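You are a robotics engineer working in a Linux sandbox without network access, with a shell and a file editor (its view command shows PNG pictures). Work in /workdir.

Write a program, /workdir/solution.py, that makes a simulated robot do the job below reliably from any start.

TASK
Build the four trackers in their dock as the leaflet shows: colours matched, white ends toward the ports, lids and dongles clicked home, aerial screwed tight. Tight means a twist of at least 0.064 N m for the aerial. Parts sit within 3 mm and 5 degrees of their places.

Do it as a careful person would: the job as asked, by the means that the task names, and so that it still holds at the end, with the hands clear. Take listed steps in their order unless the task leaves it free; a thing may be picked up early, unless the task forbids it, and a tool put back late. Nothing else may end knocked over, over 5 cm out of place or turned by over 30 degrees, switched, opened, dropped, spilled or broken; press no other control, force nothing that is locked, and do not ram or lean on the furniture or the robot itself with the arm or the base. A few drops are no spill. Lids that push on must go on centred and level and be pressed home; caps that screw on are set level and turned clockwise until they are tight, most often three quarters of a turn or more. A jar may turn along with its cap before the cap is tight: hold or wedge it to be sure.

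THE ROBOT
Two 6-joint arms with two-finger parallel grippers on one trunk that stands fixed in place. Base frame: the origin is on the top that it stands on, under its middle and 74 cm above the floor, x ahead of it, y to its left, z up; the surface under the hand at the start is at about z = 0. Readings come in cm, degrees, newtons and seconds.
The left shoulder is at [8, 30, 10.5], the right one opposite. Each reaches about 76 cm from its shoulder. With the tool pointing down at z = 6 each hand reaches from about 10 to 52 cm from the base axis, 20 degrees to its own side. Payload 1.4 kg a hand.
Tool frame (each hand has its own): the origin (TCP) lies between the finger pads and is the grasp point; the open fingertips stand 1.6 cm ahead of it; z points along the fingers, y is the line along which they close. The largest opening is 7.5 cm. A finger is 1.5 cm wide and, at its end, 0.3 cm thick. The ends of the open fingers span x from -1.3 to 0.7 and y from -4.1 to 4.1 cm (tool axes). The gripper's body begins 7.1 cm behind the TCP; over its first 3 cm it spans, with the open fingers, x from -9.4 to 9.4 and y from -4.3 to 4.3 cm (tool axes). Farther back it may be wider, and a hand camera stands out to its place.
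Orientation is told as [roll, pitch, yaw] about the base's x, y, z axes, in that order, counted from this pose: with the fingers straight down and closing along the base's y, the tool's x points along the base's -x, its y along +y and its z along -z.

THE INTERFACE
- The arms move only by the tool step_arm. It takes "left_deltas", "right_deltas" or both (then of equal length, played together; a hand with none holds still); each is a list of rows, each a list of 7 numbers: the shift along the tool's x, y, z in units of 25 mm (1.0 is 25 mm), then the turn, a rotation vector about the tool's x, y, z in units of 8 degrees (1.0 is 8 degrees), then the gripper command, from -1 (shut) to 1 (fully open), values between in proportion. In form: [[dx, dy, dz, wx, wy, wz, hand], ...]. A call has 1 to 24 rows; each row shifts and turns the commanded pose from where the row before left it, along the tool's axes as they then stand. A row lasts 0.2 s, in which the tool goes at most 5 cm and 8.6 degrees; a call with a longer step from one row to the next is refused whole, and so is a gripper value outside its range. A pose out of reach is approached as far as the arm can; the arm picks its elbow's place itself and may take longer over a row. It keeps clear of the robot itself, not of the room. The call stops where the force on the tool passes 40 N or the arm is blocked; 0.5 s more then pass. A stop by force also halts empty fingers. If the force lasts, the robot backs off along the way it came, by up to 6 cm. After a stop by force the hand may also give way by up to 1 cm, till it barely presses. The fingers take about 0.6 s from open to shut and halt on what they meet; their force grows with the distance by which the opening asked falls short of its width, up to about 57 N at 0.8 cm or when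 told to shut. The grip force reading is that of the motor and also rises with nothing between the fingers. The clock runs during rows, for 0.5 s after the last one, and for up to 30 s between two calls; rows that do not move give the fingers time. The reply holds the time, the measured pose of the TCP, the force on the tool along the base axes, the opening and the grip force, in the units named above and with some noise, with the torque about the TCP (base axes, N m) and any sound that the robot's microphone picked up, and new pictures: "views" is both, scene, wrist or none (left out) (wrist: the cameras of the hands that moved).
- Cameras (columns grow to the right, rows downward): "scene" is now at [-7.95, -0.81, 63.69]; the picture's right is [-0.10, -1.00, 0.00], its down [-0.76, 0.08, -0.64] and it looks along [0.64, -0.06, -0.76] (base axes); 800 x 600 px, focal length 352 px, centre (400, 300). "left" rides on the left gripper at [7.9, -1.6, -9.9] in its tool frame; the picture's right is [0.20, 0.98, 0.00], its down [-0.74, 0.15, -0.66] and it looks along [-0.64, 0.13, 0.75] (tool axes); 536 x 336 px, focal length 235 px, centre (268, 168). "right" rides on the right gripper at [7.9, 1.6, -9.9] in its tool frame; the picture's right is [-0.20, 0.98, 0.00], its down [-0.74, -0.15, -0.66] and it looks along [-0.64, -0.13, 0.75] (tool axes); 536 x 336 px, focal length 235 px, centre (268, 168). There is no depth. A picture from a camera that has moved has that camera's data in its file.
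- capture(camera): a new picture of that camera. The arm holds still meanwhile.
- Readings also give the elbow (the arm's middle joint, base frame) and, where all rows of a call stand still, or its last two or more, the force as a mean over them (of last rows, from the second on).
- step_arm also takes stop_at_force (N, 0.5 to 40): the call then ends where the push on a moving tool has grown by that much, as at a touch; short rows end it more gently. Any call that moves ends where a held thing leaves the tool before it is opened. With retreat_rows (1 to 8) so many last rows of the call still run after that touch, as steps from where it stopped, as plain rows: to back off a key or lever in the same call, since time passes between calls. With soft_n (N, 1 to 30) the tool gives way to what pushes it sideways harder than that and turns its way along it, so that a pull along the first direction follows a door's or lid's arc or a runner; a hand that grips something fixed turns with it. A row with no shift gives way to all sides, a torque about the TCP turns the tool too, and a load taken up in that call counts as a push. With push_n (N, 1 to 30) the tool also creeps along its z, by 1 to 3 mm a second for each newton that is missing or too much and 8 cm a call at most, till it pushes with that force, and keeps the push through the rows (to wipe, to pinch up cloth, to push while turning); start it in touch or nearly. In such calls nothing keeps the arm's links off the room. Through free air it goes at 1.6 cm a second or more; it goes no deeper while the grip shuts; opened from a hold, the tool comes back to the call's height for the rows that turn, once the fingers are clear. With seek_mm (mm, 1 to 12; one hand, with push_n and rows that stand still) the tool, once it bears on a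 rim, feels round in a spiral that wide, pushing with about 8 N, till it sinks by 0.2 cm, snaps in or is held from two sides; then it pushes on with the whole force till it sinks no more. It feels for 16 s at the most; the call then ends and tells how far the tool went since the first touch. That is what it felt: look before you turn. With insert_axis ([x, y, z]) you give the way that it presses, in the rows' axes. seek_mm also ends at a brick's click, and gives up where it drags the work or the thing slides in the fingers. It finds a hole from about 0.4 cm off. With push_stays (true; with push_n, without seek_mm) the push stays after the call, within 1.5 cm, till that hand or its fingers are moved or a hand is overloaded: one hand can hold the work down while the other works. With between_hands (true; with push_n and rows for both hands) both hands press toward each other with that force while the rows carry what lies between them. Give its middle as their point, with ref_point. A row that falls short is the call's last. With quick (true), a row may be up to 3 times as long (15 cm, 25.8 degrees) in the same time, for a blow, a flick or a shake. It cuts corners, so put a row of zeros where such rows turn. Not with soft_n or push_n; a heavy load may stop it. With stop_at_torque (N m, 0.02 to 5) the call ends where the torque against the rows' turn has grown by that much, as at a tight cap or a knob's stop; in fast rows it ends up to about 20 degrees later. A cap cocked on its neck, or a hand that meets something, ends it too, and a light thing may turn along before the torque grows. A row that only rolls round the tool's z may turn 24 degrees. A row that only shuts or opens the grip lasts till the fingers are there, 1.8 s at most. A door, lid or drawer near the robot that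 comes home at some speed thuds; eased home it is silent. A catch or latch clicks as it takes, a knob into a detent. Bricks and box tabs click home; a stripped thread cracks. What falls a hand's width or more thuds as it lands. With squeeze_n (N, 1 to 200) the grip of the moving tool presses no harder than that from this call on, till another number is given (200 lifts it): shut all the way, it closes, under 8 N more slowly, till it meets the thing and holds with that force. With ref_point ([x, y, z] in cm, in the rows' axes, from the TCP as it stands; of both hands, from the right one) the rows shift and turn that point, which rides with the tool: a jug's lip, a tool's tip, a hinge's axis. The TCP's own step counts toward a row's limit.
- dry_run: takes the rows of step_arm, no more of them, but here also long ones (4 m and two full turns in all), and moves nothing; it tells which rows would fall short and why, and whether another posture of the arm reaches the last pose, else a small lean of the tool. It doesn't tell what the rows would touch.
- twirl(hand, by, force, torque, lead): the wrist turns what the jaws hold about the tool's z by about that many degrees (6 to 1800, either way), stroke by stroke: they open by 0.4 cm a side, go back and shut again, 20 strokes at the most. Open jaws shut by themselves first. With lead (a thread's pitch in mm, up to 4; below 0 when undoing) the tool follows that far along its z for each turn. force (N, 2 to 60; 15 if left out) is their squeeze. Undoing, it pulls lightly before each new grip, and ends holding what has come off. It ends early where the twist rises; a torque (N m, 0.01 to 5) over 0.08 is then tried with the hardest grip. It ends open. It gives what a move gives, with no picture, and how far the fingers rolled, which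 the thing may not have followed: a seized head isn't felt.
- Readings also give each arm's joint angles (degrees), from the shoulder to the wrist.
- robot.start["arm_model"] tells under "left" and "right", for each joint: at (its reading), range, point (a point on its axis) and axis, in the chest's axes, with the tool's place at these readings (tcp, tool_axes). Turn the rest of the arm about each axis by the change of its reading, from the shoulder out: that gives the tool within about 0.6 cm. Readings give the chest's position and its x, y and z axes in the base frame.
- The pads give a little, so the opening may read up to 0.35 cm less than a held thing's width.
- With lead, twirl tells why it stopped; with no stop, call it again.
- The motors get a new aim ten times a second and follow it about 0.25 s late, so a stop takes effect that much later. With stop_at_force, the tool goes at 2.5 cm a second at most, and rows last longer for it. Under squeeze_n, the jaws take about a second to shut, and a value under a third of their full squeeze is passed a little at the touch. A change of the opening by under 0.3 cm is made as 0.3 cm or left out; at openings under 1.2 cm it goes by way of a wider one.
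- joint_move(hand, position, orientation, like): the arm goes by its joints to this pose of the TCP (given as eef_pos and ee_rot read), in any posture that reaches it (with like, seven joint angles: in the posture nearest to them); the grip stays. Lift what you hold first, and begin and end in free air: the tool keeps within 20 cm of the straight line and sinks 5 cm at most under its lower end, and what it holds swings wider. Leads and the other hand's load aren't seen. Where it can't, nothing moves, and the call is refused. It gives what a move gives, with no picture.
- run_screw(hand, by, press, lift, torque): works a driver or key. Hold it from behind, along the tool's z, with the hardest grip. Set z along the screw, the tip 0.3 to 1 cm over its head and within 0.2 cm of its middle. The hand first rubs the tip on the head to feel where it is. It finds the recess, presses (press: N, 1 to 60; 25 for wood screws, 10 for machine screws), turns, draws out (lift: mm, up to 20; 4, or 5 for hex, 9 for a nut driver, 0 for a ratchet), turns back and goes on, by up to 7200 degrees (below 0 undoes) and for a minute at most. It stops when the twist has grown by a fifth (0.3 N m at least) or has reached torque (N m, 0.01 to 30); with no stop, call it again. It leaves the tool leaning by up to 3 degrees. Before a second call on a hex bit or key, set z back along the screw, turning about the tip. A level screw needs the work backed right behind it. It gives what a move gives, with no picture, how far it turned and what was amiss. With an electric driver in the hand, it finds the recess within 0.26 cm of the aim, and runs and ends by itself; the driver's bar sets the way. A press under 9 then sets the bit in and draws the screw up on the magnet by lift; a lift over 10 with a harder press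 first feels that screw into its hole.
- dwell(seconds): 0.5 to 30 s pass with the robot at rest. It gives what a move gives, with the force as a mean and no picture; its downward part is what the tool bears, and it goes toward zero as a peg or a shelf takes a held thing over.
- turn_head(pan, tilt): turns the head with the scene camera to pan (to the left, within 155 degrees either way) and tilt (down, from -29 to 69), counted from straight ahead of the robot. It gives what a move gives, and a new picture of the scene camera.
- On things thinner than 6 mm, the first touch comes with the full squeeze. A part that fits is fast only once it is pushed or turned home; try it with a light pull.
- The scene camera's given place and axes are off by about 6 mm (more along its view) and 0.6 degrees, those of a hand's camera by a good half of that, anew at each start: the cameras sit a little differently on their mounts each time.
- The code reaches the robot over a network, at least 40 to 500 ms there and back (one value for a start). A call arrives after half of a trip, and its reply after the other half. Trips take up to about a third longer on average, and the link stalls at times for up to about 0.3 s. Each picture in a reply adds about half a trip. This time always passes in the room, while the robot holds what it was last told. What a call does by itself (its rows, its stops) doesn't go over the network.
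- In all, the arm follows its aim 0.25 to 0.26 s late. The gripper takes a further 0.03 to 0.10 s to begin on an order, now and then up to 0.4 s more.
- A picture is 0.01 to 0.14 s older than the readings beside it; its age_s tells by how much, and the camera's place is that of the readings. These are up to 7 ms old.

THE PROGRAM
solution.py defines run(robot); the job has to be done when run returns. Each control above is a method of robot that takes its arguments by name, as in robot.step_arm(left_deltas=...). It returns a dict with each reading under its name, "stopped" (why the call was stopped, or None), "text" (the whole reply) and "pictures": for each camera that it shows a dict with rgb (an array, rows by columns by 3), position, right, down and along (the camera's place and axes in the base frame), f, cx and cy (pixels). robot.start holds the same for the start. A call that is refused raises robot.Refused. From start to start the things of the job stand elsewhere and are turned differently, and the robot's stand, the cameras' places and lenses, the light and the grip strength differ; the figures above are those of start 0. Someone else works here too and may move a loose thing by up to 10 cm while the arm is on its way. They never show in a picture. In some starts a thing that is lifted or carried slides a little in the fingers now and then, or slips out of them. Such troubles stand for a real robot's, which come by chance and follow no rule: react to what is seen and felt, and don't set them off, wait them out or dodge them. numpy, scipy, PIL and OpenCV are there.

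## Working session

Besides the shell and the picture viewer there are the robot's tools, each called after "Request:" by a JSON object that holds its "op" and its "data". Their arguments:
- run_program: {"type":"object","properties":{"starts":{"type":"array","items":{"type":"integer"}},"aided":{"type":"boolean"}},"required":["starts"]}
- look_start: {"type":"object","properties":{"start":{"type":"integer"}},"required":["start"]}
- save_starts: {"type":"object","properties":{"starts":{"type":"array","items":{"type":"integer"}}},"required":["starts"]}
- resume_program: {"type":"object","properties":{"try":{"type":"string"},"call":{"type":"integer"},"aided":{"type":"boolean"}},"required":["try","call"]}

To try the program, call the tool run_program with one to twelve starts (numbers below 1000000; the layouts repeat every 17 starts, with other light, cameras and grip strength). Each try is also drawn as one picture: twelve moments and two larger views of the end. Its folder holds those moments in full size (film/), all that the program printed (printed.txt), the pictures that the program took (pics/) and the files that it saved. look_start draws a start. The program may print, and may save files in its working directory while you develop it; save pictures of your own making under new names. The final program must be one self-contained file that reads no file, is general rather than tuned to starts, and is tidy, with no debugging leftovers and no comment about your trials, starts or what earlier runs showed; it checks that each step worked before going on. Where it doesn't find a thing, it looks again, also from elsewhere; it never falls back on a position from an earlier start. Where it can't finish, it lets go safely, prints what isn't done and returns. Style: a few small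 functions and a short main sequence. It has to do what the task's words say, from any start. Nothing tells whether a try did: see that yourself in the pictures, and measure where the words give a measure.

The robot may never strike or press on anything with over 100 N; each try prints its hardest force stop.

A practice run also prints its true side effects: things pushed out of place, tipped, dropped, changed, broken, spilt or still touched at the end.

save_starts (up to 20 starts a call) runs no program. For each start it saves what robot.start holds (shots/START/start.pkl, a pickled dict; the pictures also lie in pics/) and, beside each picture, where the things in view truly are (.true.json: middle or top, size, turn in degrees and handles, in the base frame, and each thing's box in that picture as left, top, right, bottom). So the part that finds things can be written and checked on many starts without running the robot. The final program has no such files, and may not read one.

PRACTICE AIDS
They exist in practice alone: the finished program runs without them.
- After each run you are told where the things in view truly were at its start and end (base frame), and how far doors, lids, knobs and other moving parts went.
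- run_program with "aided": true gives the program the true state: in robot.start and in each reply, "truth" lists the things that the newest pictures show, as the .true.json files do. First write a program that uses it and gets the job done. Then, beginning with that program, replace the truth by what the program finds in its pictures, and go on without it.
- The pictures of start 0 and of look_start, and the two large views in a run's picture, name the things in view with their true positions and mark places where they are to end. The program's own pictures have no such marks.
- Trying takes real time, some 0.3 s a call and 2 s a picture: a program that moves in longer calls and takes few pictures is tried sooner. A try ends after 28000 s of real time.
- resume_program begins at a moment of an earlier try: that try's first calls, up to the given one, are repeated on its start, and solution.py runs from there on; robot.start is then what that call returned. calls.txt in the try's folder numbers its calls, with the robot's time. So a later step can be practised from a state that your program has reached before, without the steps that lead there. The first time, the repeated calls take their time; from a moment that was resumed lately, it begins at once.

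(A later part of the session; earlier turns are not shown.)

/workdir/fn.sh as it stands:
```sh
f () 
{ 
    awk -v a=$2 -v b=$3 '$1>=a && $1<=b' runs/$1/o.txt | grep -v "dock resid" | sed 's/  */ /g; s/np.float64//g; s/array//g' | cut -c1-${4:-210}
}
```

Request:
{"op": "run_program", "data": {"starts": [234,224,226,236], "aided": true}}

```text
start 234: the program ran to its end; ended at 743 s after 203 calls; force stops 0; side effects: none; picture: runs/044_start234/film.png
truly, at the start (base frame, cm): charging dock middle [17.9, -14.5, 1.8], turned -180.0 degrees; red tracker shell middle [25.7, -3.4, 1.0], turned -92.0 degrees; battery middle [46.8, 16.3, 0.8], turned 40.0 degrees; yellow tracker shell middle [47.4, 27.9, 1.0], turned 61.0 degrees; battery middle [25.6, 11.3, 0.8], turned 93.0 degrees; green tracker shell middle [14.2, 14.2, 1.0], turned 98.0 degrees; battery middle [29.0, 4.1, 0.8], turned 167.0 degrees; blue tracker shell middle [52.1, 8.6, 1.0], turned 91.0 degrees; battery middle [43.6, -15.2, 0.8], turned -89.0 degrees; tracker lid middle [47.5, -62.3, 0.7], turned 58.0 degrees; red dongle middle [44.2, -29.0, 0.6], turned -83.0 degrees; tracker lid middle [31.5, -31.3, 0.7], turned -177.0 degrees; yellow dongle middle [24.6, -58.0, 0.6], turned -120.0 degrees; tracker lid middle [45.0, -21.7, 0.7], turned -81.0 degrees; green dongle middle [47.9, -48.4, 0.6], turned 117.0 degrees; tracker lid middle [32.0, -47.0, 0.7], turned -65.0 degrees
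truly, at the end (base frame, cm): charging dock middle [17.9, -14.6, 1.8], turned -180.0 degrees; red tracker shell middle [28.4, -12.2, 3.0], turned -180.0 degrees; battery middle [35.7, -3.0, 1.5], turned -173.0 degrees; yellow tracker shell middle [21.3, -12.4, 3.0], turned -180.0 degrees; battery middle [7.4, -12.1, 3.8], turned -180.0 degrees; green tracker shell middle [14.4, -12.4, 3.0], turned -180.0 degrees; battery middle [21.3, -12.2, 3.8], turned -179.0 degrees; blue tracker shell middle [7.4, -12.4, 3.0], turned -180.0 degrees; battery middle [14.5, -12.2, 3.8], turned -180.0 degrees; tracker lid middle [47.5, -62.3, 0.7], turned 58.0 degrees; red dongle middle [44.2, -29.0, 0.6], turned -83.0 degrees; tracker lid middle [45.0, -21.7, 0.7], turned -81.0 degrees; green dongle middle [47.9, -48.4, 0.6], turned 117.0 degrees; blue dongle middle [21.7, -26.5, 0.6], turned 21.0 degrees; leaflet middle [62.0, -22.4, 13.3], turned -89.0 degrees
174 Trying again: the left arm stopped: stopped in row 24 (left hand): the held thing left the tool; the commanded pose is now the measured one.
183 Trying again: no arm can bring it to its place.
188 Trying again: no arm can bring it to its place.
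193 Trying again: no arm can bring it to its place.
198 Trying again: no arm can bring it to its place.
203 Stopped, because no arm can bring it to its place. Not done: red battery, blue lid, green lid, yellow lid, red lid, blue dongle, green dongle, yellow dongle, red dongle
calls 203 fitted 8 real 424s

start 224: the program ran to its end; ended at 1397 s after 483 calls; force stops 0; side effects: none; picture: runs/044_start224/film.png
truly, at the start (base frame, cm): charging dock middle [23.0, -9.8, 1.8], turned 50.0 degrees; red tracker shell middle [19.8, 22.8, 1.0], turned -179.0 degrees; battery middle [-1.2, 8.6, 0.8], turned -134.0 degrees; battery middle [14.2, 4.3, 0.8], turned 57.0 degrees; green tracker shell middle [8.2, 14.8, 1.0], turned 12.0 degrees; battery middle [20.1, 7.8, 0.8], turned 153.0 degrees; blue tracker shell middle [-6.5, -16.7, 1.0], turned 81.0 degrees; battery middle [25.6, 12.3, 0.8], turned 162.0 degrees; tracker lid middle [57.1, -24.8, 0.7], turned 118.0 degrees; tracker lid middle [27.7, -30.3, 0.7], turned -43.0 degrees; yellow dongle middle [66.6, -32.4, 0.7], turned 144.0 degrees; tracker lid middle [47.9, -16.1, 0.7], turned -117.0 degrees; green dongle middle [38.7, -35.7, 0.6], turned 115.0 degrees; tracker lid middle [39.0, -12.9, 0.7], turned -65.0 degrees; blue dongle middle [47.1, -33.9, 0.6], turned -74.0 degrees; aerial middle [66.7, -36.6, 4.9], turned 70.0 degrees
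truly, at the end (base frame, cm): charging dock middle [23.1, -9.8, 1.8], turned 50.0 degrees; red tracker shell middle [18.0, -19.2, 3.0], turned 50.0 degrees; battery middle [31.6, -3.2, 3.8], turned 50.0 degrees; yellow tracker shell middle [22.5, -13.9, 3.0], turned 50.0 degrees; battery middle [18.1, -19.4, 3.8], turned 50.0 degrees; green tracker shell middle [27.1, -8.5, 3.0], turned 50.0 degrees; battery middle [22.7, -14.1, 3.8], turned -130.0 degrees; blue tracker shell middle [31.4, -3.1, 3.0], turned 50.0 degrees; battery middle [27.2, -8.5, 3.8], turned 50.0 degrees; tracker lid middle [31.4, -3.1, 4.3], turned 50.0 degrees; tracker lid middle [22.5, -13.9, 4.3], turned 50.0 degrees; tracker lid middle [27.1, -8.5, 4.3], turned 50.0 degrees; aerial middle [19.7, -6.9, 6.9], turned 145.0 degrees; leaflet middle [52.4, 6.5, 13.3], turned -45.0 degrees
37 Trying again: the right arm stopped: stopped in row 17 (right hand): the held thing left the tool; the commanded pose is now the measured one.
97 Trying again: the left arm stopped: stopped in row 4 (left hand): the held thing left the tool; the commanded pose is now the measured one.
166 Trying again: it does not go in.
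188 Trying again: the left arm stopped: stopped in row 3 (left hand): the held thing left the tool; the commanded pose is now the measured one.
260 Trying again: the right arm stopped: stopped in row 4 (right hand): the held thing left the tool; the commanded pose is now the measured one.
290 Trying again: the right arm stopped: stopped in row 7 (right hand): the held thing left the tool; the commanded pose is now the measured one.
464 Trying again: no arm can bring it to its place.
474 Trying again: no arm can bring it to its place.
483 py", line 660, in find_things
    thing = explain(view, cells, names, tumbled)
  File "/workdir/prog.py", line 642, in explain
    things = [(recognise(view.shot, name, T, doubt(.25, .25, .12, .7, .7, 5)), unusual)
               ~~~~~~~~~^^^^^^^^^^^^^^^^^^^^^^^^^^^^^^^^^^^^^^^^^^^^^^^^^^^^^
  File "/workdir/dbg.py", line 46, in g
    try: r=f(*a,**k)
           ~^^^^^^^^
  File "/workdir/prog.py", line 550, in recognise
    return Thing(name, T, np.sqrt(agreed) * likeness(shot, model, T))
                                            ~~~~~~~~^^^^^^^^^^^^^^^^
  File "/workdir/prog.py", line 519, in likeness
    free = sample(shot.free, uv)[0] > .99
           ~~~~~~^^^^^^^^^^^^^^^
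  File "/workdir/prog.py", line 366, in sample
    flat = uv.reshape(-1, uv.shape[-2], 2).astype(np.float32)
           ~~~~~~~~~~^^^^^^^^^^^^^^^^^^^^^
ValueError: cannot reshape array of size 0 into shape (0,2)

calls 483 fitted 14 real 704s

start 226: the program ran to its end; ended at 1444 s after 531 calls; force stops 0; side effects: none; picture: runs/044_start226/film.png
truly, at the start (base frame, cm): charging dock middle [37.5, -19.6, 1.8], turned -77.0 degrees; red tracker shell middle [39.7, 4.2, 1.0], turned 9.0 degrees; battery middle [31.3, 4.4, 0.8], turned 60.0 degrees; yellow tracker shell middle [12.2, -12.8, 1.0], turned -174.0 degrees; battery middle [35.5, 17.9, 0.8], turned 158.0 degrees; green tracker shell middle [39.4, 29.0, 1.0], turned -16.0 degrees; battery middle [50.5, 21.9, 0.8], turned 28.0 degrees; blue tracker shell middle [9.5, 14.7, 1.0], turned -146.0 degrees; battery middle [13.9, -0.9, 0.8], turned -32.0 degrees; tracker lid middle [19.1, -43.4, 0.7], turned 84.0 degrees; red dongle middle [49.5, -64.8, 0.6], turned 75.0 degrees; tracker lid middle [28.2, -44.3, 0.7], turned -89.0 degrees; yellow dongle middle [38.9, -46.0, 0.6], turned -104.0 degrees; tracker lid middle [20.0, -22.7, 0.7], turned -119.0 degrees; green dongle middle [48.7, -51.0, 0.6], turned -106.0 degrees; tracker lid middle [8.9, -48.0, 0.7], turned -119.0 degrees
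truly, at the end (base frame, cm): charging dock middle [37.5, -19.6, 1.8], turned -77.0 degrees; red tracker shell middle [33.0, -9.9, 3.0], turned -77.0 degrees; battery middle [36.0, -23.5, 3.8], turned -77.0 degrees; yellow tracker shell middle [34.6, -16.7, 3.0], turned -77.0 degrees; battery middle [32.8, -9.9, 3.8], turned -77.0 degrees; green tracker shell middle [36.1, -23.5, 3.0], turned -77.0 degrees; battery middle [37.5, -30.3, 3.8], turned -77.0 degrees; blue tracker shell middle [37.6, -30.3, 3.0], turned -77.0 degrees; battery middle [34.4, -16.7, 3.8], turned -77.0 degrees; tracker lid middle [34.6, -16.7, 4.3], turned 102.0 degrees; tracker lid middle [36.1, -23.5, 4.3], turned -77.0 degrees; tracker lid middle [33.0, -9.9, 4.3], turned -77.0 degrees; aerial middle [41.8, -18.6, 6.9], turned -125.0 degrees
369 Trying again: it is never where it was seen.
381 Trying again: it is not under the hand.
392 Trying again: it is not under the hand.
403 Trying again: it is not under the hand.
416 Trying again: it is not under the hand.
calls 531 fitted 17 real 701s

start 236: the program ran to its end; ended at 1818 s after 561 calls; force stops 0; side effects: none; picture: runs/044_start236/film.png
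truly, at the start (base frame, cm): charging dock middle [22.5, -23.9, 1.8], turned 107.0 degrees; red tracker shell middle [44.6, -11.3, 1.0], turned -87.0 degrees; battery middle [44.4, 26.4, 0.8], turned 120.0 degrees; yellow tracker shell middle [15.5, -0.8, 1.0], turned 111.0 degrees; battery middle [40.1, 8.6, 0.8], turned -136.0 degrees; green tracker shell middle [18.0, 9.5, 1.0], turned 53.0 degrees; battery middle [44.6, -1.8, 0.8], turned -153.0 degrees; blue tracker shell middle [31.6, 24.4, 1.0], turned 96.0 degrees; battery middle [28.1, 13.2, 0.8], turned 7.0 degrees; tracker lid middle [38.3, -25.3, 0.7], turned -87.0 degrees; red dongle middle [50.9, -66.5, 0.6], turned 175.0 degrees; tracker lid middle [40.2, -67.2, 0.7], turned 171.0 degrees; yellow dongle middle [43.6, -35.6, 0.6], turned -129.0 degrees; tracker lid middle [38.1, -43.2, 0.7], turned 99.0 degrees; green dongle middle [52.5, -52.9, 0.6], turned 12.0 degrees; tracker lid middle [37.5, -51.8, 0.7], turned -160.0 degrees
truly, at the end (base frame, cm): charging dock middle [22.5, -23.9, 1.8], turned 107.0 degrees; red tracker shell middle [27.6, -33.3, 3.0], turned 107.0 degrees; battery middle [21.8, -13.3, 3.8], turned 107.0 degrees; yellow tracker shell middle [25.6, -26.7, 3.0], turned 107.0 degrees; battery middle [27.8, -33.2, 3.8], turned 107.0 degrees; green tracker shell middle [23.7, -20.0, 3.0], turned 107.0 degrees; battery middle [25.8, -26.6, 3.8], turned 106.0 degrees; blue tracker shell middle [21.6, -13.3, 3.0], turned 107.0 degrees; battery middle [23.9, -19.9, 3.8], turned 107.0 degrees; tracker lid middle [25.6, -26.7, 4.3], turned -74.0 degrees; tracker lid middle [21.6, -13.3, 4.3], turned -74.0 degrees; tracker lid middle [27.6, -33.3, 4.3], turned 106.0 degrees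; tracker lid middle [23.7, -20.0, 4.3], turned -73.0 degrees; leaflet middle [60.4, -21.5, 13.3], turned -94.0 degrees
171 Trying again: it does not go in.
431 Trying again: it is not to be found.
456 Trying again: it is not under the hand.
467 Trying again: it is not under the hand.
calls 561 fitted 17 real 834s
```

```bash
cd /workdir; . ./fn.sh; cat sm.py; f 044_start234 168 180 250; echo; f 044_start224 30 52 250
```

```text
"""summary of runs: sm.py run [pattern]"""
import sys,glob,re
pat=sys.argv[2] if len(sys.argv)>2 else r'!!|INSPECT|feel_in False|click|> (?!twirl)|tilt in hand|ASIDE|explore|END|not seen'
for d in sorted(glob.glob(f'/workdir/runs/{sys.argv[1]}*')):
    print('##',d.split('/')[-1]); last=''
    for l in open(d+'/o.txt'):
        if re.search(pat,l):
            m=re.search(r'!! \w+ (.*)',l)
            if m and m[1]==last: continue
            last=m[1] if m else ''
            print(re.sub(' +',' ',l.strip())[:200])
 170 582 straddle moved mm [1.7, 1.8, 0.4] deg [0.1, -0.0, 0.5] true-est [-0.1, -0.4, 1.0] yaw 40/40 tilt 0 landed mm [0.6, 0.7, 1.1] deg [0.3, 0.2, -0.0]
 172 584 took w 3.91 of 3.96 41.4
 173 591 > step_arm stopped in row 24 (left hand): the held thing left the tool; the commanded pose is now the measured one ['stopped in row 24 (left hand): the held thing left the tool; the commanded pose is now the measured one'] {'left': [-0.7, 0.
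 174 592 !! install the left arm stopped: stopped in row 24 (left hand): the held thing left the tool; the commanded pose is now the measured one
 174 592 PRINT Trying again: the left arm stopped: stopped in row 24 (left hand): the held thing left the tool; the commanded pose is now the measured one.
 174 592 recover

 30 122 notice im1 gone [] new []
 31 124 straddle q0.64 mm [1.3, -0.1, 0.5] deg [0.1, -0.1, 0.0] im2
 33 127 straddle moved mm [1.3, -0.1, 0.5] deg [0.1, -0.1, 0.0] no truth landed mm [0.6, 0.5, 0.4] deg [-0.0, -0.4, -0.2]
 35 130 took w 1.48 of 1.52 41.9
 36 134 > step_arm stopped in row 17 (right hand): the held thing left the tool; the commanded pose is now the measured one ['stopped in row 17 (right hand): the held thing left the tool; the commanded pose is now the measured one'] {'right': [1.4, 0
 37 135 !! install the right arm stopped: stopped in row 17 (right hand): the held thing left the tool; the commanded pose is now the measured one
 37 135 PRINT Trying again: the right arm stopped: stopped in row 17 (right hand): the held thing left the tool; the commanded pose is now the measured one.
 37 135 recover
 43 151 survey 18 dock mm [3.7, 1.3, 0.0] deg [0.0, 0.0, 1.0] bat:0.84 rshe:0.82 gshe:0.82 bat:0.78 aer:0.97 lid:0.97 bat:0.76 lid:0.96 bat:0.76 lid:0.92 lid:0.88 ydon:0.83 gdon:0.81 rac:0.81 bdon:0.75 yshe:0.71 rdon:0.65 bshe:0.59
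 43 151 === install ('aerial', None) 0.0 real 90s
 43 151 plan 0.5s right ('aerial', None) [40.7 -6. 4.8] q0.97 yaw 315 tilt -8 -8 cost 1.4 [0. 4.4]
 44 165 notice im3 gone [] new []
 45 168 straddle q0.45 mm [0.3, -0.2, -0.0] deg [-0.0, 0.1, -0.1] im4
 47 171 straddle moved mm [0.3, -0.2, -0.0] deg [-0.0, 0.1, -0.1] no truth landed mm [0.1, -0.4, 0.1] deg [-0.2, -0.2, 0.2]
 49 174 took w 1.48 of 1.52 43.6
 50 176 sight 0.88 mm [1.2, -0.9, -3.3] deg [-0.6, 0.2, 0.0] true-est in dock [1.8, -2.2, -1.5] tilt 2/1 im5 
 51 179 sight 0.77 mm [-0.1, 0.1, 0.1] deg [-0.6, -0.4, -0.0] true-est in dock [1.7, -1.8, -1.0] tilt 2/1 im6 
 52 181 sight 0.72 mm [-0.0, 0.0, 0.0] deg [-0.1, -0.1, -0.0] true-est in dock [2.5, -2.1, -2.1] tilt 3/0 im7 
```

View /workdir/runs/044_start234/film.png

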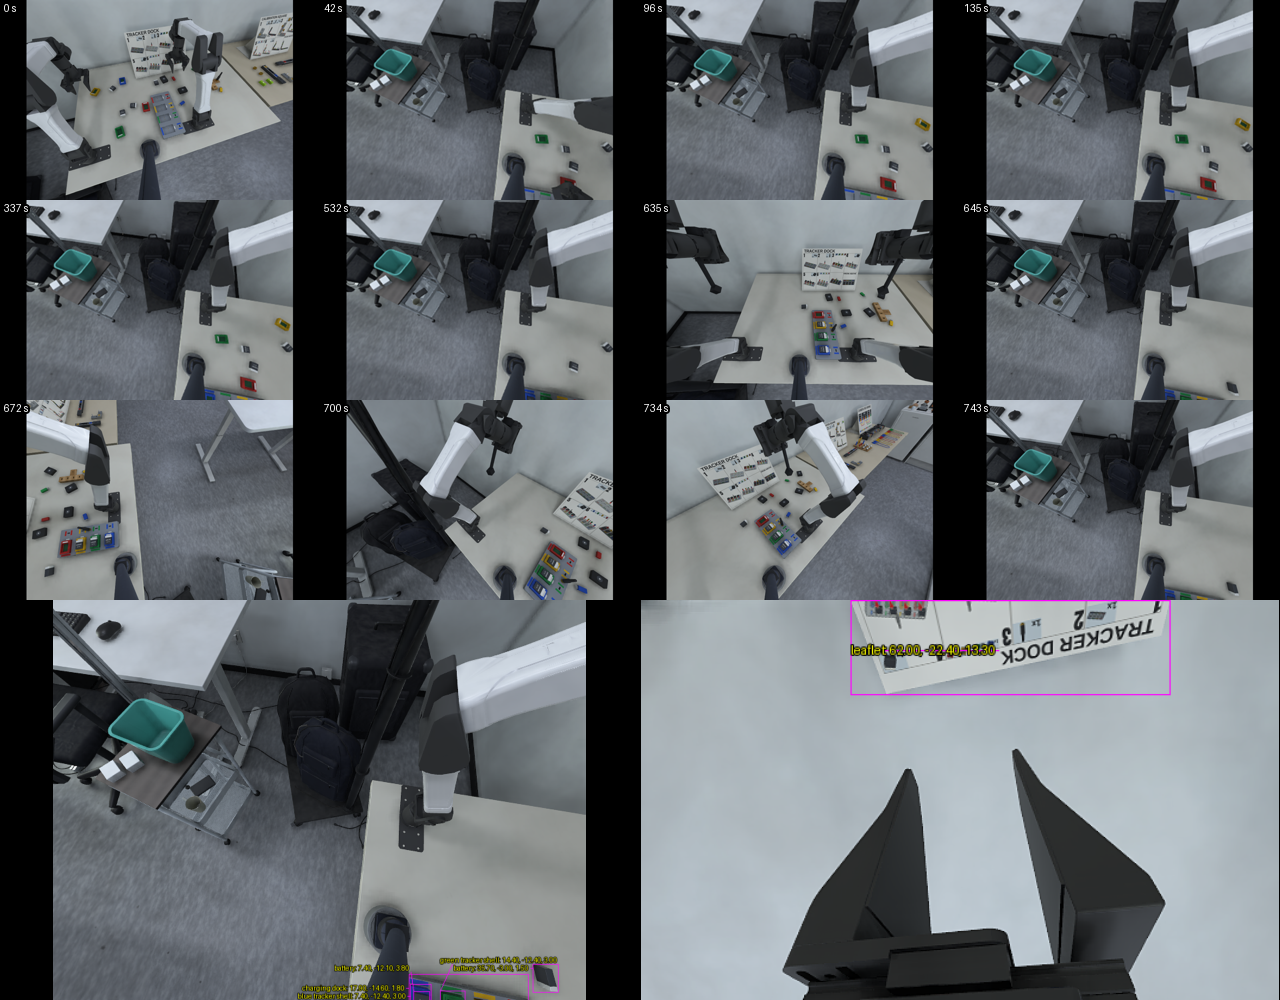

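```bash
cd /workdir; . ./fn.sh; grep -v "dock resid" runs/044_start224/o.txt | grep -B2 -A8 "> step_arm" | grep -v "PRINT\|!!\|recover\|===" | sed 's/  */ /g; s/stopped in row \([0-9]*\).*/SLIP row \1/' | cut -c1-170 | tail -n +9; grep -n "INSPECT" runs/044_start224/o.txt | cut -c1-130
```

```text
 88 364 straddle q0.59 mm [0.1, -0.4, -0.1] deg [-0.0, -0.0, -0.0] im18
 94 371 straddle moved mm [0.1, -0.4, -0.1] deg [-0.0, -0.0, -0.0] true-est [-0.5, -0.1, 0.6] yaw -127/-127 tilt 0 landed mm [0.3, -0.4, 0.3] deg [0.4, -0.0, 0.0]
 96 374 > step_arm SLIP row 4
 100 378 wander 0.4s [[145.0, 34.0, 80.0, 85.0, 124.0, -52.0], [162.0, 24.0, 94.0, 77.0, 113.0, -30.0], [134.0, -19.0, 104.0, 82.0, 102.0, -17.0], [117.0, -29.0, 107.0, 7
 107 400 survey 16 dock mm [3.6, 1.3, 0.0] deg [0.0, 0.0, 1.0] bat:0.87 gshe:0.83 bat:0.78 lid:0.97 bat:0.76 lid:0.95 bat:0.74 lid:0.93 lid:0.88 gdon:0.84 rac:0.83 ydon:0
 107 400 plan 2.4s right ('shell', 'yellow') [-11.7 0.6 0.9] q0.71 yaw 0 tilt 16 16 cost 56.7 ASIDE SLANT [ 34.5 -21. ]
--
 184 641 straddle moved mm [1.9, -0.3, 0.5] deg [0.2, -0.0, 0.3] true-est [-3.2, -7.0, 0.4] yaw 59/60 tilt 0 landed mm [-1.5, -0.1, 0.2] deg [0.1, -0.3, 0.2]
 186 644 took w 4.31 of 4.36 44.8
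 187 646 > step_arm SLIP row 3
 197 668 survey 16 dock mm [3.6, 1.3, 0.0] deg [0.0, 0.0, 0.9] bat:0.83 yshe:0.83 gshe:0.81 lid:0.97 bat:0.76 lid:0.96 bat:0.75 bat:0.74 lid:0.93 lid:0.89 ydon:0.85 gdon:
 197 668 plan 0.1s left ('shell', 'yellow') [40. -3.8 0.8] q0.83 yaw 270 tilt -16 -16 cost 7.6 [-3.5 -2.2]
 198 682 notice im46 gone [] new []
 199 684 straddle q0.70 mm [1.9, -0.1, 0.1] deg [0.1, -0.0, 0.1] im47
--
 255 829 straddle q0.65 mm [1.0, -1.9, 0.2] deg [-0.0, -0.0, -0.2] im65
 257 832 straddle moved mm [1.0, -1.9, 0.2] deg [-0.0, -0.0, -0.2] true-est [1.5, -3.1, 2.5] yaw 57/57 tilt 0 landed mm [0.9, -2.5, 0.2] deg [0.3, 0.7, 0.5]
 259 836 > step_arm SLIP row 4
 269 857 survey 13 dock mm [3.0, 1.9, 0.0] deg [0.0, 0.0, 0.9] bat:0.87 lid:0.97 bat:0.77 bat:0.77 bat:0.76 lid:0.95 lid:0.94 lid:0.90 ydon:0.87 gdon:0.85 rac:0.82 bdon:0
 269 857 plan 0.8s right ('battery', None) [14.1 5.1 0.7] q0.77 yaw 90 tilt 0 0 cost 0.2 [-10.5 -2.4]
 270 874 notice im66 gone [] new []
--
 286 915 straddle moved mm [-2.1, 0.1, 0.0] deg [-0.0, 0.0, -0.4] true-est [1.0, -4.2, 1.3] yaw 153/153 tilt 0 landed mm [0.7, 0.2, -0.9] deg [0.1, -0.1, 0.1]
 288 917 took w 3.90 of 3.96 44.7
 289 919 > step_arm SLIP row 7
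 299 941 survey 12 dock mm [3.1, 1.9, 0.0] deg [0.0, 0.0, 0.9] bat:0.88 lid:0.98 bat:0.78 bat:0.77 lid:0.96 lid:0.94 lid:0.90 ydon:0.88 gdon:0.82 rac:0.81 bdon:0.76 rdon:
 299 941 plan 0.6s right ('battery', None) [20.3 4.6 0.7] q0.78 yaw 270 tilt -8 -8 cost 1.1 [-3.5 -2.4]
 300 955 notice im73 gone [] new []
 301 958 straddle q0.85 mm [-0.2, -1.3, 0.2] deg [-0.1, -0.0, -0.2] im74
--
 365 1116 sight 0.96 mm [-0.0, 0.0, 0.0] deg [0.0, -0.0, 0.1] true-est in dock [0.4, 0.2, 1.2] tilt 0/0 im94 
 367 1127 feel_in True mm [-0.7, 1.1, 0.2] deg [0.6, 0.2, -0.1]
 368 1129 > step_arm None ['heard: snap'] {'right': [0.2, 0.2, 17.6]}
 369 1130 click True 1 mm [-1.6, 1.4, -0.2] deg [0.5, 0.3, -0.1]
 372 1134 INSPECT ('lid', None) ok TRUE off [0.9, -0.1, -0.0] yaw -180 tilt 0
 372 1134 plan 0.9s right ('lid', None) [ 28.5 -30.2 0.3] q0.90 yaw 180 tilt 0 0 cost 0.0 [-3.5 -2.2]
 373 1139 notice im95 gone [] new []
 374 1141 straddle q0.62 mm [-0.1, 0.1, 0.1] deg [0.0, 0.0, -0.0] im96
 375 1143 straddle moved mm [-0.1, 0.1, 0.1] deg [0.0, 0.0, -0.0] true-est [-3.8, -0.1, 3.2] yaw -43/137 tilt 0 landed mm [0.7, -0.8, -0.2] deg [0.0, 0.5, 0.0]
 377 1146 took w 5.93 of 5.96 46.1
--
 380 1154 sight 0.88 mm [-0.1, 0.0, 0.0] deg [-0.0, 0.0, 0.0] true-est in dock [1.1, -0.6, 0.2] tilt 1/0 im99 
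 382 1165 feel_in True mm [-0.2, -0.4, 1.0] deg [-0.7, 0.2, -0.0]
 383 1167 > step_arm None ['heard: snap'] {'right': [0.1, 0.4, 19.5]}
 384 1168 click True 1 mm [1.0, -0.2, 0.0] deg [-0.5, -0.1, -0.1]
 387 1172 INSPECT ('lid', None) ok TRUE off [0.4, -0.5, -0.0] yaw -180 tilt 0
 387 1172 plan 0.7s right ('lid', None) [ 48.6 -15.7 0.5] q0.94 yaw 270 tilt -16 -16 cost 2.3 [ 3.5 -2.2]
 388 1176 notice im100 gone [] new []
 389 1179 straddle q0.65 mm [-0.4, 0.2, 0.1] deg [-0.1, 0.0, -0.0] im101
 391 1182 straddle moved mm [-0.4, 0.2, 0.1] deg [-0.1, 0.0, -0.0] true-est [-3.8, -3.3, 1.4] yaw -117/63 tilt 0 landed mm [0.7, 0.3, 0.2] deg [-0.3, 0.1, 0.1]
 393 1184 took w 4.33 of 4.36 45.3
--
 397 1196 sight 0.67 mm [-0.0, -0.1, -0.0] deg [0.1, 0.1, -0.1] true-est in dock [0.9, -0.5, 1.7] tilt 1/0 im104 
 399 1207 feel_in True mm [-0.6, 0.4, -0.6] deg [0.1, 0.2, 0.1]
 400 1209 > step_arm None ['heard: snap'] {'right': [-1.5, 0.5, 20.5]}
 401 1210 click True 1 mm [-0.1, -0.2, -1.5] deg [-0.1, 0.0, 0.1]
 404 1214 INSPECT ('lid', None) ok TRUE off [0.7, -0.3, -0.0] yaw -180 tilt 0
 404 1214 plan 0.4s right ('lid', None) [ 58.3 -24.7 0.3] q0.72 yaw 270 tilt -24 -24 cost 5.5 [10.5 -2.2]
 405 1219 notice im105 gone [] new []
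 406 1221 straddle q0.59 mm [-1.3, -1.5, 0.2] deg [-0.0, 0.1, -0.5] im106
 412 1228 straddle moved mm [-1.3, -1.5, 0.2] deg [-0.0, 0.1, -0.5] true-est [-10.7, -4.8, 4.1] yaw 118/118 tilt 0 landed mm [-0.4, 0.8, -2.8] deg [0.0, 0.3, -0.1]
 414 1230 took w 4.33 of 4.36 45.3
--
 417 1239 sight 0.62 mm [-0.1, -0.2, 0.1] deg [0.4, 0.0, 0.0] true-est in dock [-0.1, 1.2, 0.6] tilt 1/1 im109 
 419 1250 feel_in True mm [-0.8, 1.9, 0.4] deg [0.7, -0.3, 0.4]
 420 1251 > step_arm None ['heard: snap'] {'right': [0.4, 0.2, 20.4]}
 421 1253 click True 1 mm [-0.9, 0.7, -0.6] deg [0.7, -0.3, 0.3]
 424 1256 INSPECT ('lid', None) ok TRUE off [-0.3, 1.5, -0.0] yaw 0 tilt 0
 424 1256 plan 0.3s right ('dongle', 'red') [ 57.3 -44.4 0.6] q0.67 yaw 90 tilt 66 0 cost 4.6 [-10.5 4.4]
 425 1261 notice im110 gone [] new []
 426 1264 straddle q0.64 mm [1.3, 0.3, -1.0] deg [0.0, -0.5, -0.0] im111
 432 1270 straddle moved mm [1.3, 0.3, -1.0] deg [0.0, -0.5, -0.0] true-est [-10.9, 0.8, -0.5] yaw -124/-123 tilt 90 landed mm [-1.1, -0.0, -1.9] deg [-0.5, -1.2, -0.1]
 434 1273 took w 1.73 of 1.78 42.2
--
 456 1317 sight 1.00 mm [-0.0, 0.0, -0.0] deg [0.1, 0.0, -0.1] true-est in dock [-0.3, 0.8, 0.2] tilt 1/0 im115 
 458 1328 feel_in True mm [-0.4, 0.7, 5.3] deg [0.4, 0.2, 0.1]
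 460 1332 > step_arm None ['heard: snap'] {'right': [0.1, 0.7, 14.3]}
 461 1333 click True 2 mm [-1.3, -1.0, 0.5] deg [0.4, 0.8, 0.4]
 464 1337 INSPECT ('dongle', 'red') ok TRUE off [-1.2, 0.1, -0.0] yaw 0 tilt 0
53:  56   190  INSPECT ('aerial', None) ok TRUE off [0.2, -0.7, 4.5] yaw 94 tilt 0
81:  85   349  INSPECT ('shell', 'red') ok TRUE off [0.9, -0.1, 0.8] yaw 0 tilt 0
203: 220   733  INSPECT ('shell', 'yellow') ok TRUE off [0.4, -0.5, 0.8] yaw 0 tilt 0
218: 235   776  INSPECT ('shell', 'green') ok TRUE off [-0.6, 1.2, 0.8] yaw 0 tilt 0
233: 252   819  INSPECT ('shell', 'blue') ok TRUE off [-0.3, 1.5, 0.8] yaw 0 tilt 0
262: 282   905  INSPECT ('battery', None) ok TRUE off [-0.0, -0.2, 0.1] yaw 0 tilt 0
291: 313   986  INSPECT ('battery', None) ok TRUE off [-0.5, -0.6, 0.1] yaw -180 tilt 180
306: 329  1026  INSPECT ('battery', None) ok TRUE off [-0.7, 1.8, 0.1] yaw 0 tilt 0
328: 357  1098  INSPECT ('battery', None) ok TRUE off [-0.6, 0.7, 0.1] yaw 0 tilt 0
345: 372  1134  INSPECT ('lid', None) ok TRUE off [0.9, -0.1, -0.0] yaw -180 tilt 0
362: 387  1172  INSPECT ('lid', None) ok TRUE off [0.4, -0.5, -0.0] yaw -180 tilt 0
379: 404  1214  INSPECT ('lid', None) ok TRUE off [0.7, -0.3, -0.0] yaw -180 tilt 0
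396: 424  1256  INSPECT ('lid', None) ok TRUE off [-0.3, 1.5, -0.0] yaw 0 tilt 0
416: 464  1337  INSPECT ('dongle', 'red') ok TRUE off [-1.2, 0.1, -0.0] yaw 0 tilt 0
```

```bash
cd /workdir; . ./fn.sh; f 044_start224 283 313 150 | grep "im[0-9]"; cat m.py; python3 m.py 044_start224 2 0.6 72 74 73 78
```

```text
 283 909 notice im71 gone [] new []
 284 912 straddle q0.81 mm [-2.1, 0.1, 0.0] deg [-0.0, 0.0, -0.4] im72
 300 955 notice im73 gone [] new []
 301 958 straddle q0.85 mm [-0.2, -1.3, 0.2] deg [-0.1, -0.0, -0.2] im74
 306 966 sight 0.95 mm [-0.1, -0.1, 0.1] deg [-0.0, 0.0, 0.2] true-est in dock [-0.2, -0.1, 0.8] tilt 180/0 im75 
 307 969 sight 1.00 mm [-0.1, -0.2, -0.2] deg [-0.1, -0.0, 0.1] true-est in dock [0.2, 0.3, 0.7] tilt 180/0 im76 
 308 971 sight 1.00 mm [-0.1, -0.3, -0.2] deg [-0.2, -0.0, 0.1] true-est in dock [0.4, 0.2, 1.7] tilt 180/0 im77 
import sys,cv2,numpy as np
"""m.py run cols scale ids... -> v/a.png"""
run,cols,sc=sys.argv[1],int(sys.argv[2]),float(sys.argv[3]); import glob
d=glob.glob(f'/workdir/runs/{run}*')[0]
ims=[cv2.resize(cv2.imread(f'{d}/ov/{int(i):03d}.jpg'),None,fx=sc,fy=sc,interpolation=cv2.INTER_AREA) for i in sys.argv[4:]]
from vis import save
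save([i[...,::-1] for i in ims],'/workdir/v/a.png',cols)
```

View /workdir/v/a.png

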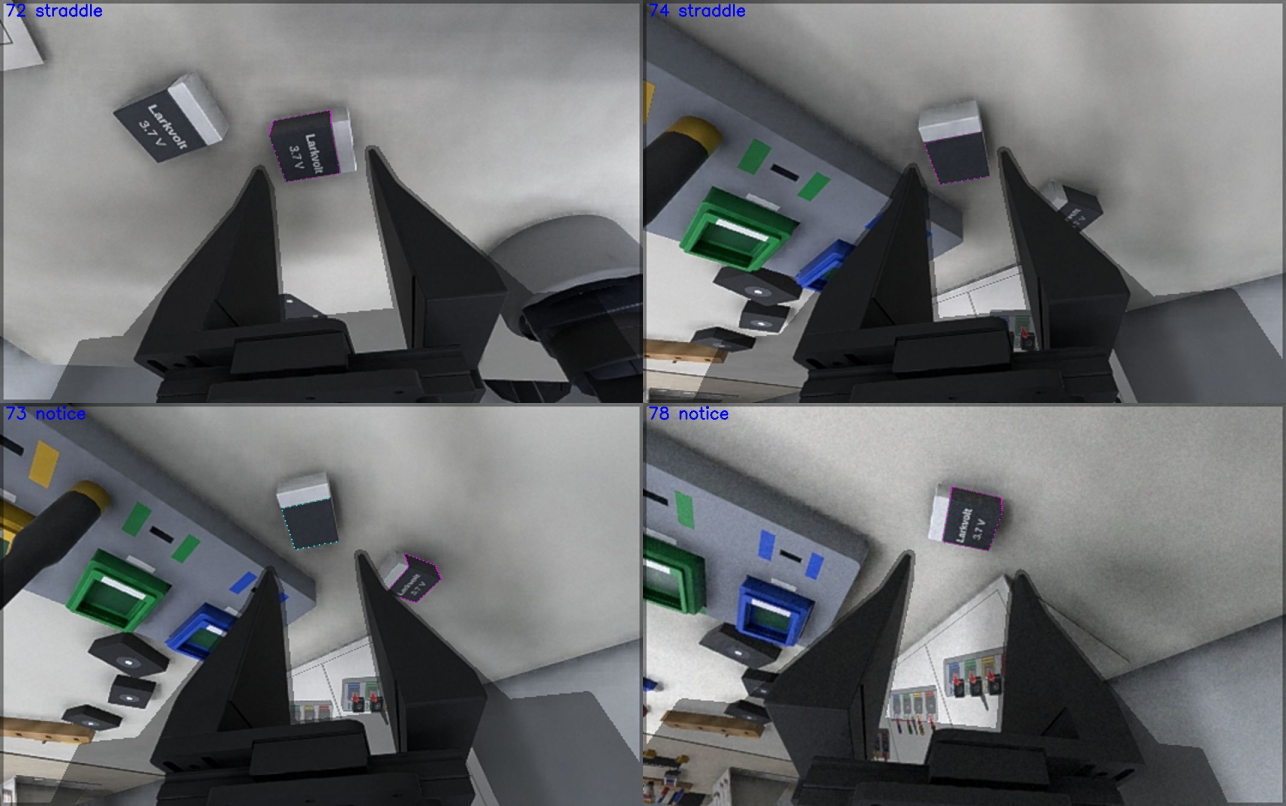

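```bash
cd /workdir; . ./fn.sh; f 044_start226 355 425 200 | grep -v "PRINT\|recover\|!! take\|!! install\|===\|survey" | cut -c1-190; echo; f 044_start236 405 478 200 | grep -v "PRINT\|recover\|!! take\|!! install\|===\|explored" | cut -c1-170
```

```text
 359 1026 explore; lacks [('dongle', 'blue')]
 360 1034 notice im92 gone [] new []
 360 1034 explored 2 rac:0.83 rdon:0.70
 360 1034 explore; lacks [('dongle', 'blue')]
 361 1036 notice im93 gone [] new []
 361 1036 explored 2 rac:0.83 rdon:0.70
 361 1036 explore; lacks [('dongle', 'blue')]
 362 1038 notice im94 gone [] new []
 362 1038 explored 2 rac:0.83 rdon:0.70
 362 1038 explore; lacks [('dongle', 'blue')]
 363 1042 notice im95 gone [] new []
 363 1042 explored 2 rac:0.66 rdon:0.70
 363 1042 explore; lacks [('dongle', 'blue')]
 364 1045 notice im96 gone [] new []
 364 1045 explored 2 rac:0.78 rdon:0.70
 364 1045 explore; lacks [('dongle', 'blue')]
 365 1048 notice im97 gone [] new [(('dongle', 'blue'), ([ 57., -47.]), (0.59))]
 365 1048 explored 3 rac:0.72 bdon:0.59 rdon:0.70
 365 1048 plan 2.1s right ('dongle', 'blue') [ 56.6 -46.5 0.6] q0.59 yaw 90 tilt -24 -24 cost 15.4 ASIDE [22. -3.]
 366 1054 notice im98 gone [] new []
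 366 1054 plan 1.3s right ('dongle', 'blue') [ 56.8 -46.3 0.6] q0.65 yaw 90 tilt -38 -38 cost 20.9 ASIDE [22. -3.]
 367 1057 notice im99 gone [] new []
 367 1057 plan 2.2s right ('dongle', 'blue') [ 58. -46.3 0.7] q0.77 yaw 270 tilt -31 -31 cost 23.7 ASIDE SLANT [29.5 3. ]
 368 1061 notice im100 gone [] new []
 368 1061 plan 2.1s right ('dongle', 'blue') [ 56.6 -46.5 0.7] q0.75 yaw 90 tilt -38 -38 cost 19.3 ASIDE [22. 0.]
 369 1065 notice im101 gone [] new []
 369 1065 !! approach it is never where it was seen
 378 1085 plan 0.4s right ('dongle', 'blue') [ 57.6 -46.2 0.8] q0.77 yaw 90 tilt 57 -8 cost 6.0 [10.5 4.4]
 379 1094 notice im102 gone [] new []
 379 1094 plan 2.0s right ('dongle', 'blue') [ 56.5 -46.5 0.7] q0.72 yaw 90 tilt -31 -31 cost 17.9 ASIDE [24.5 0. ]
 380 1098 notice im103 gone [] new []
 381 1100 straddle q0.65 mm [-2.6, -0.5, 9.9] deg [0.0, 179.3, 0.2] im104
 381 1100 !! straddle it is not under the hand
 390 1120 plan 1.1s right ('dongle', 'blue') [ 56.5 -46.3 0.7] q0.77 yaw 90 tilt -31 -31 cost 16.9 ASIDE [24.5 3. ]
 391 1129 notice im105 gone [] new []
 392 1131 straddle q0.66 mm [-0.5, -0.5, 10.2] deg [-0.0, 179.8, 0.2] im106
 392 1131 !! straddle it is not under the hand
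 401 1152 plan 2.2s right ('dongle', 'blue') [ 56.5 -46.5 0.7] q0.78 yaw 90 tilt -31 -31 cost 21.1 ASIDE [27. 3.]
 402 1162 notice im107 gone [] new []
 403 1165 straddle q0.61 mm [-0.3, -0.2, 10.3] deg [-0.0, 179.8, 0.1] im108
 403 1165 !! straddle it is not under the hand
 412 1185 plan 2.0s right ('dongle', 'blue') [ 56.6 -46.5 0.7] q0.80 yaw 90 tilt -38 -38 cost 24.4 ASIDE [27. 0.]
 413 1196 notice im109 gone [] new []
 413 1196 plan 0.3s right ('dongle', 'blue') [ 57.6 -46.3 0.7] q0.74 yaw 90 tilt 57 0 cost 8.9 [10.5 4.4]
 414 1197 notice im110 gone [] new []
 414 1197 plan 1.3s right ('dongle', 'blue') [ 56.6 -46.3 0.7] q0.77 yaw 90 tilt -31 -31 cost 17.4 ASIDE [27. 0.]
 415 1200 notice im111 gone [] new []
 416 1202 straddle q0.64 mm [-2.9, -0.3, 10.0] deg [0.1, 179.6, 0.1] im112
 416 1202 !! straddle it is not under the hand
 425 1222 plan 1.6s right ('dongle', 'blue') [ 56.6 -46.3 0.7] q0.76 yaw 90 tilt -24 -24 cost 24.7 ASIDE SLANT [24.5 3. ]

 406 1352 INSPECT ('dongle', 'green') ok TRUE off [0.3, -0.4, -0.0] yaw -1 tilt 1
 406 1352 plan 1.6s right ('dongle', 'red') [ 51. -67.5 0.6] q0.75 yaw 0 tilt -31 -31 cost 18.0 ASIDE [29.5 -3. ]
 407 1360 notice im121 gone [] new []
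 407 1360 plan 1.7s right ('dongle', 'red') [ 51.4 -67.5 0.7] q0.57 yaw 0 tilt -38 -38 cost 18.7 ASIDE [22. -3.]
 408 1364 notice im122 gone [] new []
 408 1364 plan 1.2s right ('dongle', 'red') [ 51.4 -67.1 0.7] q0.48 yaw 0 tilt -38 -38 cost 18.7 ASIDE [32. 0.]
 409 1368 notice im123 gone [] new []
 409 1368 plan 1.2s right ('dongle', 'red') [ 51.4 -67.2 0.6] q0.52 yaw 0 tilt -38 -38 cost 18.7 ASIDE [32. 0.]
 410 1371 notice im124 gone [] new []
 410 1371 plan 1.2s right ('dongle', 'red') [ 51.4 -67.2 0.6] q0.31 yaw 0 tilt -38 -38 cost 18.7 ASIDE [32. 3.]
 411 1374 notice im125 gone [(('dongle', 'red'), ([ 51., -67.]))] new []
 417 1394 survey 2 dock mm [-2.3, 1.8, 0.0] deg [0.0, 0.0, -0.8] rac:0.86 bdon:0.76
 417 1394 explore; lacks [('dongle', 'red')]
 418 1403 notice im126 gone [] new []
 418 1403 explore; lacks [('dongle', 'red')]
 419 1407 notice im127 gone [] new []
 419 1407 explore; lacks [('dongle', 'red')]
 420 1413 notice im128 gone [] new []
 420 1413 explore; lacks [('dongle', 'red')]
 422 1421 notice im129 gone [] new []
 422 1421 explore; lacks [('dongle', 'red')]
 423 1427 notice im130 gone [] new []
 423 1427 explore; lacks [('dongle', 'red')]
 424 1430 notice im131 gone [] new []
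 424 1430 explore; lacks [('dongle', 'red')]
 425 1434 notice im132 gone [] new []
 425 1434 explore; lacks [('dongle', 'red')]
 427 1443 notice im133 gone [] new []
 427 1443 explore; lacks [('dongle', 'red')]
 429 1451 notice im134 gone [] new []
 429 1451 explore; lacks [('dongle', 'red')]
 430 1456 notice im135 gone [] new []
 430 1456 explore; lacks [('dongle', 'red')]
 431 1459 notice im136 gone [] new []
 431 1459 !! approach it is not to be found
 440 1482 survey 2 dock mm [-2.3, 1.7, 0.0] deg [0.0, 0.0, -0.8] rac:0.85 bdon:0.76
 445 1501 survey 2 dock mm [-2.4, 1.6, 0.0] deg [0.0, 0.0, -0.8] rac:0.86 bdon:0.78
 445 1501 explore; lacks [('dongle', 'red')]
 446 1509 notice im137 gone [] new []
 446 1509 explore; lacks [('dongle', 'red')]
 448 1520 notice im138 gone [] new []
 448 1520 explore; lacks [('dongle', 'red')]
 449 1522 notice im139 gone [] new []
 449 1522 explore; lacks [('dongle', 'red')]
 450 1526 notice im140 gone [] new [(('dongle', 'red'), ([ 51., -68.]), (0.63))]
 450 1526 plan 1.2s right ('dongle', 'red') [ 51.3 -67.5 0.5] q0.63 yaw 0 tilt -31 -31 cost 14.7 ASIDE [27. 0.]
 451 1531 notice im141 gone [] new []
 451 1531 plan 1.3s right ('dongle', 'red') [ 51.3 -67.5 0.6] q0.72 yaw 0 tilt -38 -38 cost 20.5 ASIDE [27. 3.]
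 452 1535 notice im142 gone [] new []
 452 1535 plan 1.2s right ('dongle', 'red') [ 51.5 -67.2 0.6] q0.53 yaw 0 tilt -38 -38 cost 20.0 ASIDE [24.5 0. ]
 453 1539 notice im143 gone [] new []
 453 1539 plan 1.2s right ('dongle', 'red') [ 51.8 -67. 0.6] q0.49 yaw 0 tilt -38 -38 cost 20.7 ASIDE [24.5 0. ]
 454 1543 notice im144 gone [] new []
 454 1543 plan 1.3s right ('dongle', 'red') [ 51.9 -67. 0.6] q0.53 yaw 0 tilt -38 -38 cost 19.5 ASIDE [29.5 0. ]
 455 1547 notice im145 gone [] new []
 456 1550 straddle q0.23 mm [-1.5, 0.4, 7.1] deg [-0.0, -180.0, -0.2] im146
 456 1550 !! straddle it is not under the hand
 465 1575 survey 3 dock mm [-2.4, 1.6, 0.0] deg [0.0, 0.0, -0.8] rac:0.85 bdon:0.75 rdon:0.55
 465 1575 plan 1.2s right ('dongle', 'red') [ 51.7 -67.2 0.6] q0.55 yaw 0 tilt -38 -38 cost 21.6 ASIDE [29.5 3. ]
 466 1586 notice im147 gone [] new []
 467 1589 straddle q0.24 mm [-0.5, 2.3, 10.5] deg [-0.1, 179.7, 0.2] im148
 467 1589 !! straddle it is not under the hand
 476 1614 survey 3 dock mm [-2.4, 1.6, 0.0] deg [0.0, 0.0, -0.8] rac:0.85 bdon:0.76 rdon:0.58
 476 1614 plan 1.2s right ('dongle', 'red') [ 51.4 -67.4 0.6] q0.58 yaw 0 tilt -38 -38 cost 23.1 ASIDE [29.5 3. ]
 477 1625 notice im149 gone [] new []
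 478 1628 straddle q0.40 mm [-3.8, 0.5, -0.7] deg [0.0, -0.2, 0.0] im150
```

```bash
cd /workdir; python3 m.py 044_start226 2 0.55 98 102 104 110; cp v/a.png v/b.png; python3 m.py 044_start236 2 0.55 121 124 146 150; python3 -c "
import cv2,numpy as np
cv2.imwrite('v/a.png',np.vstack([cv2.imread('v/b.png'),cv2.imread('v/a.png')]))"
```

```text
(no output)
```

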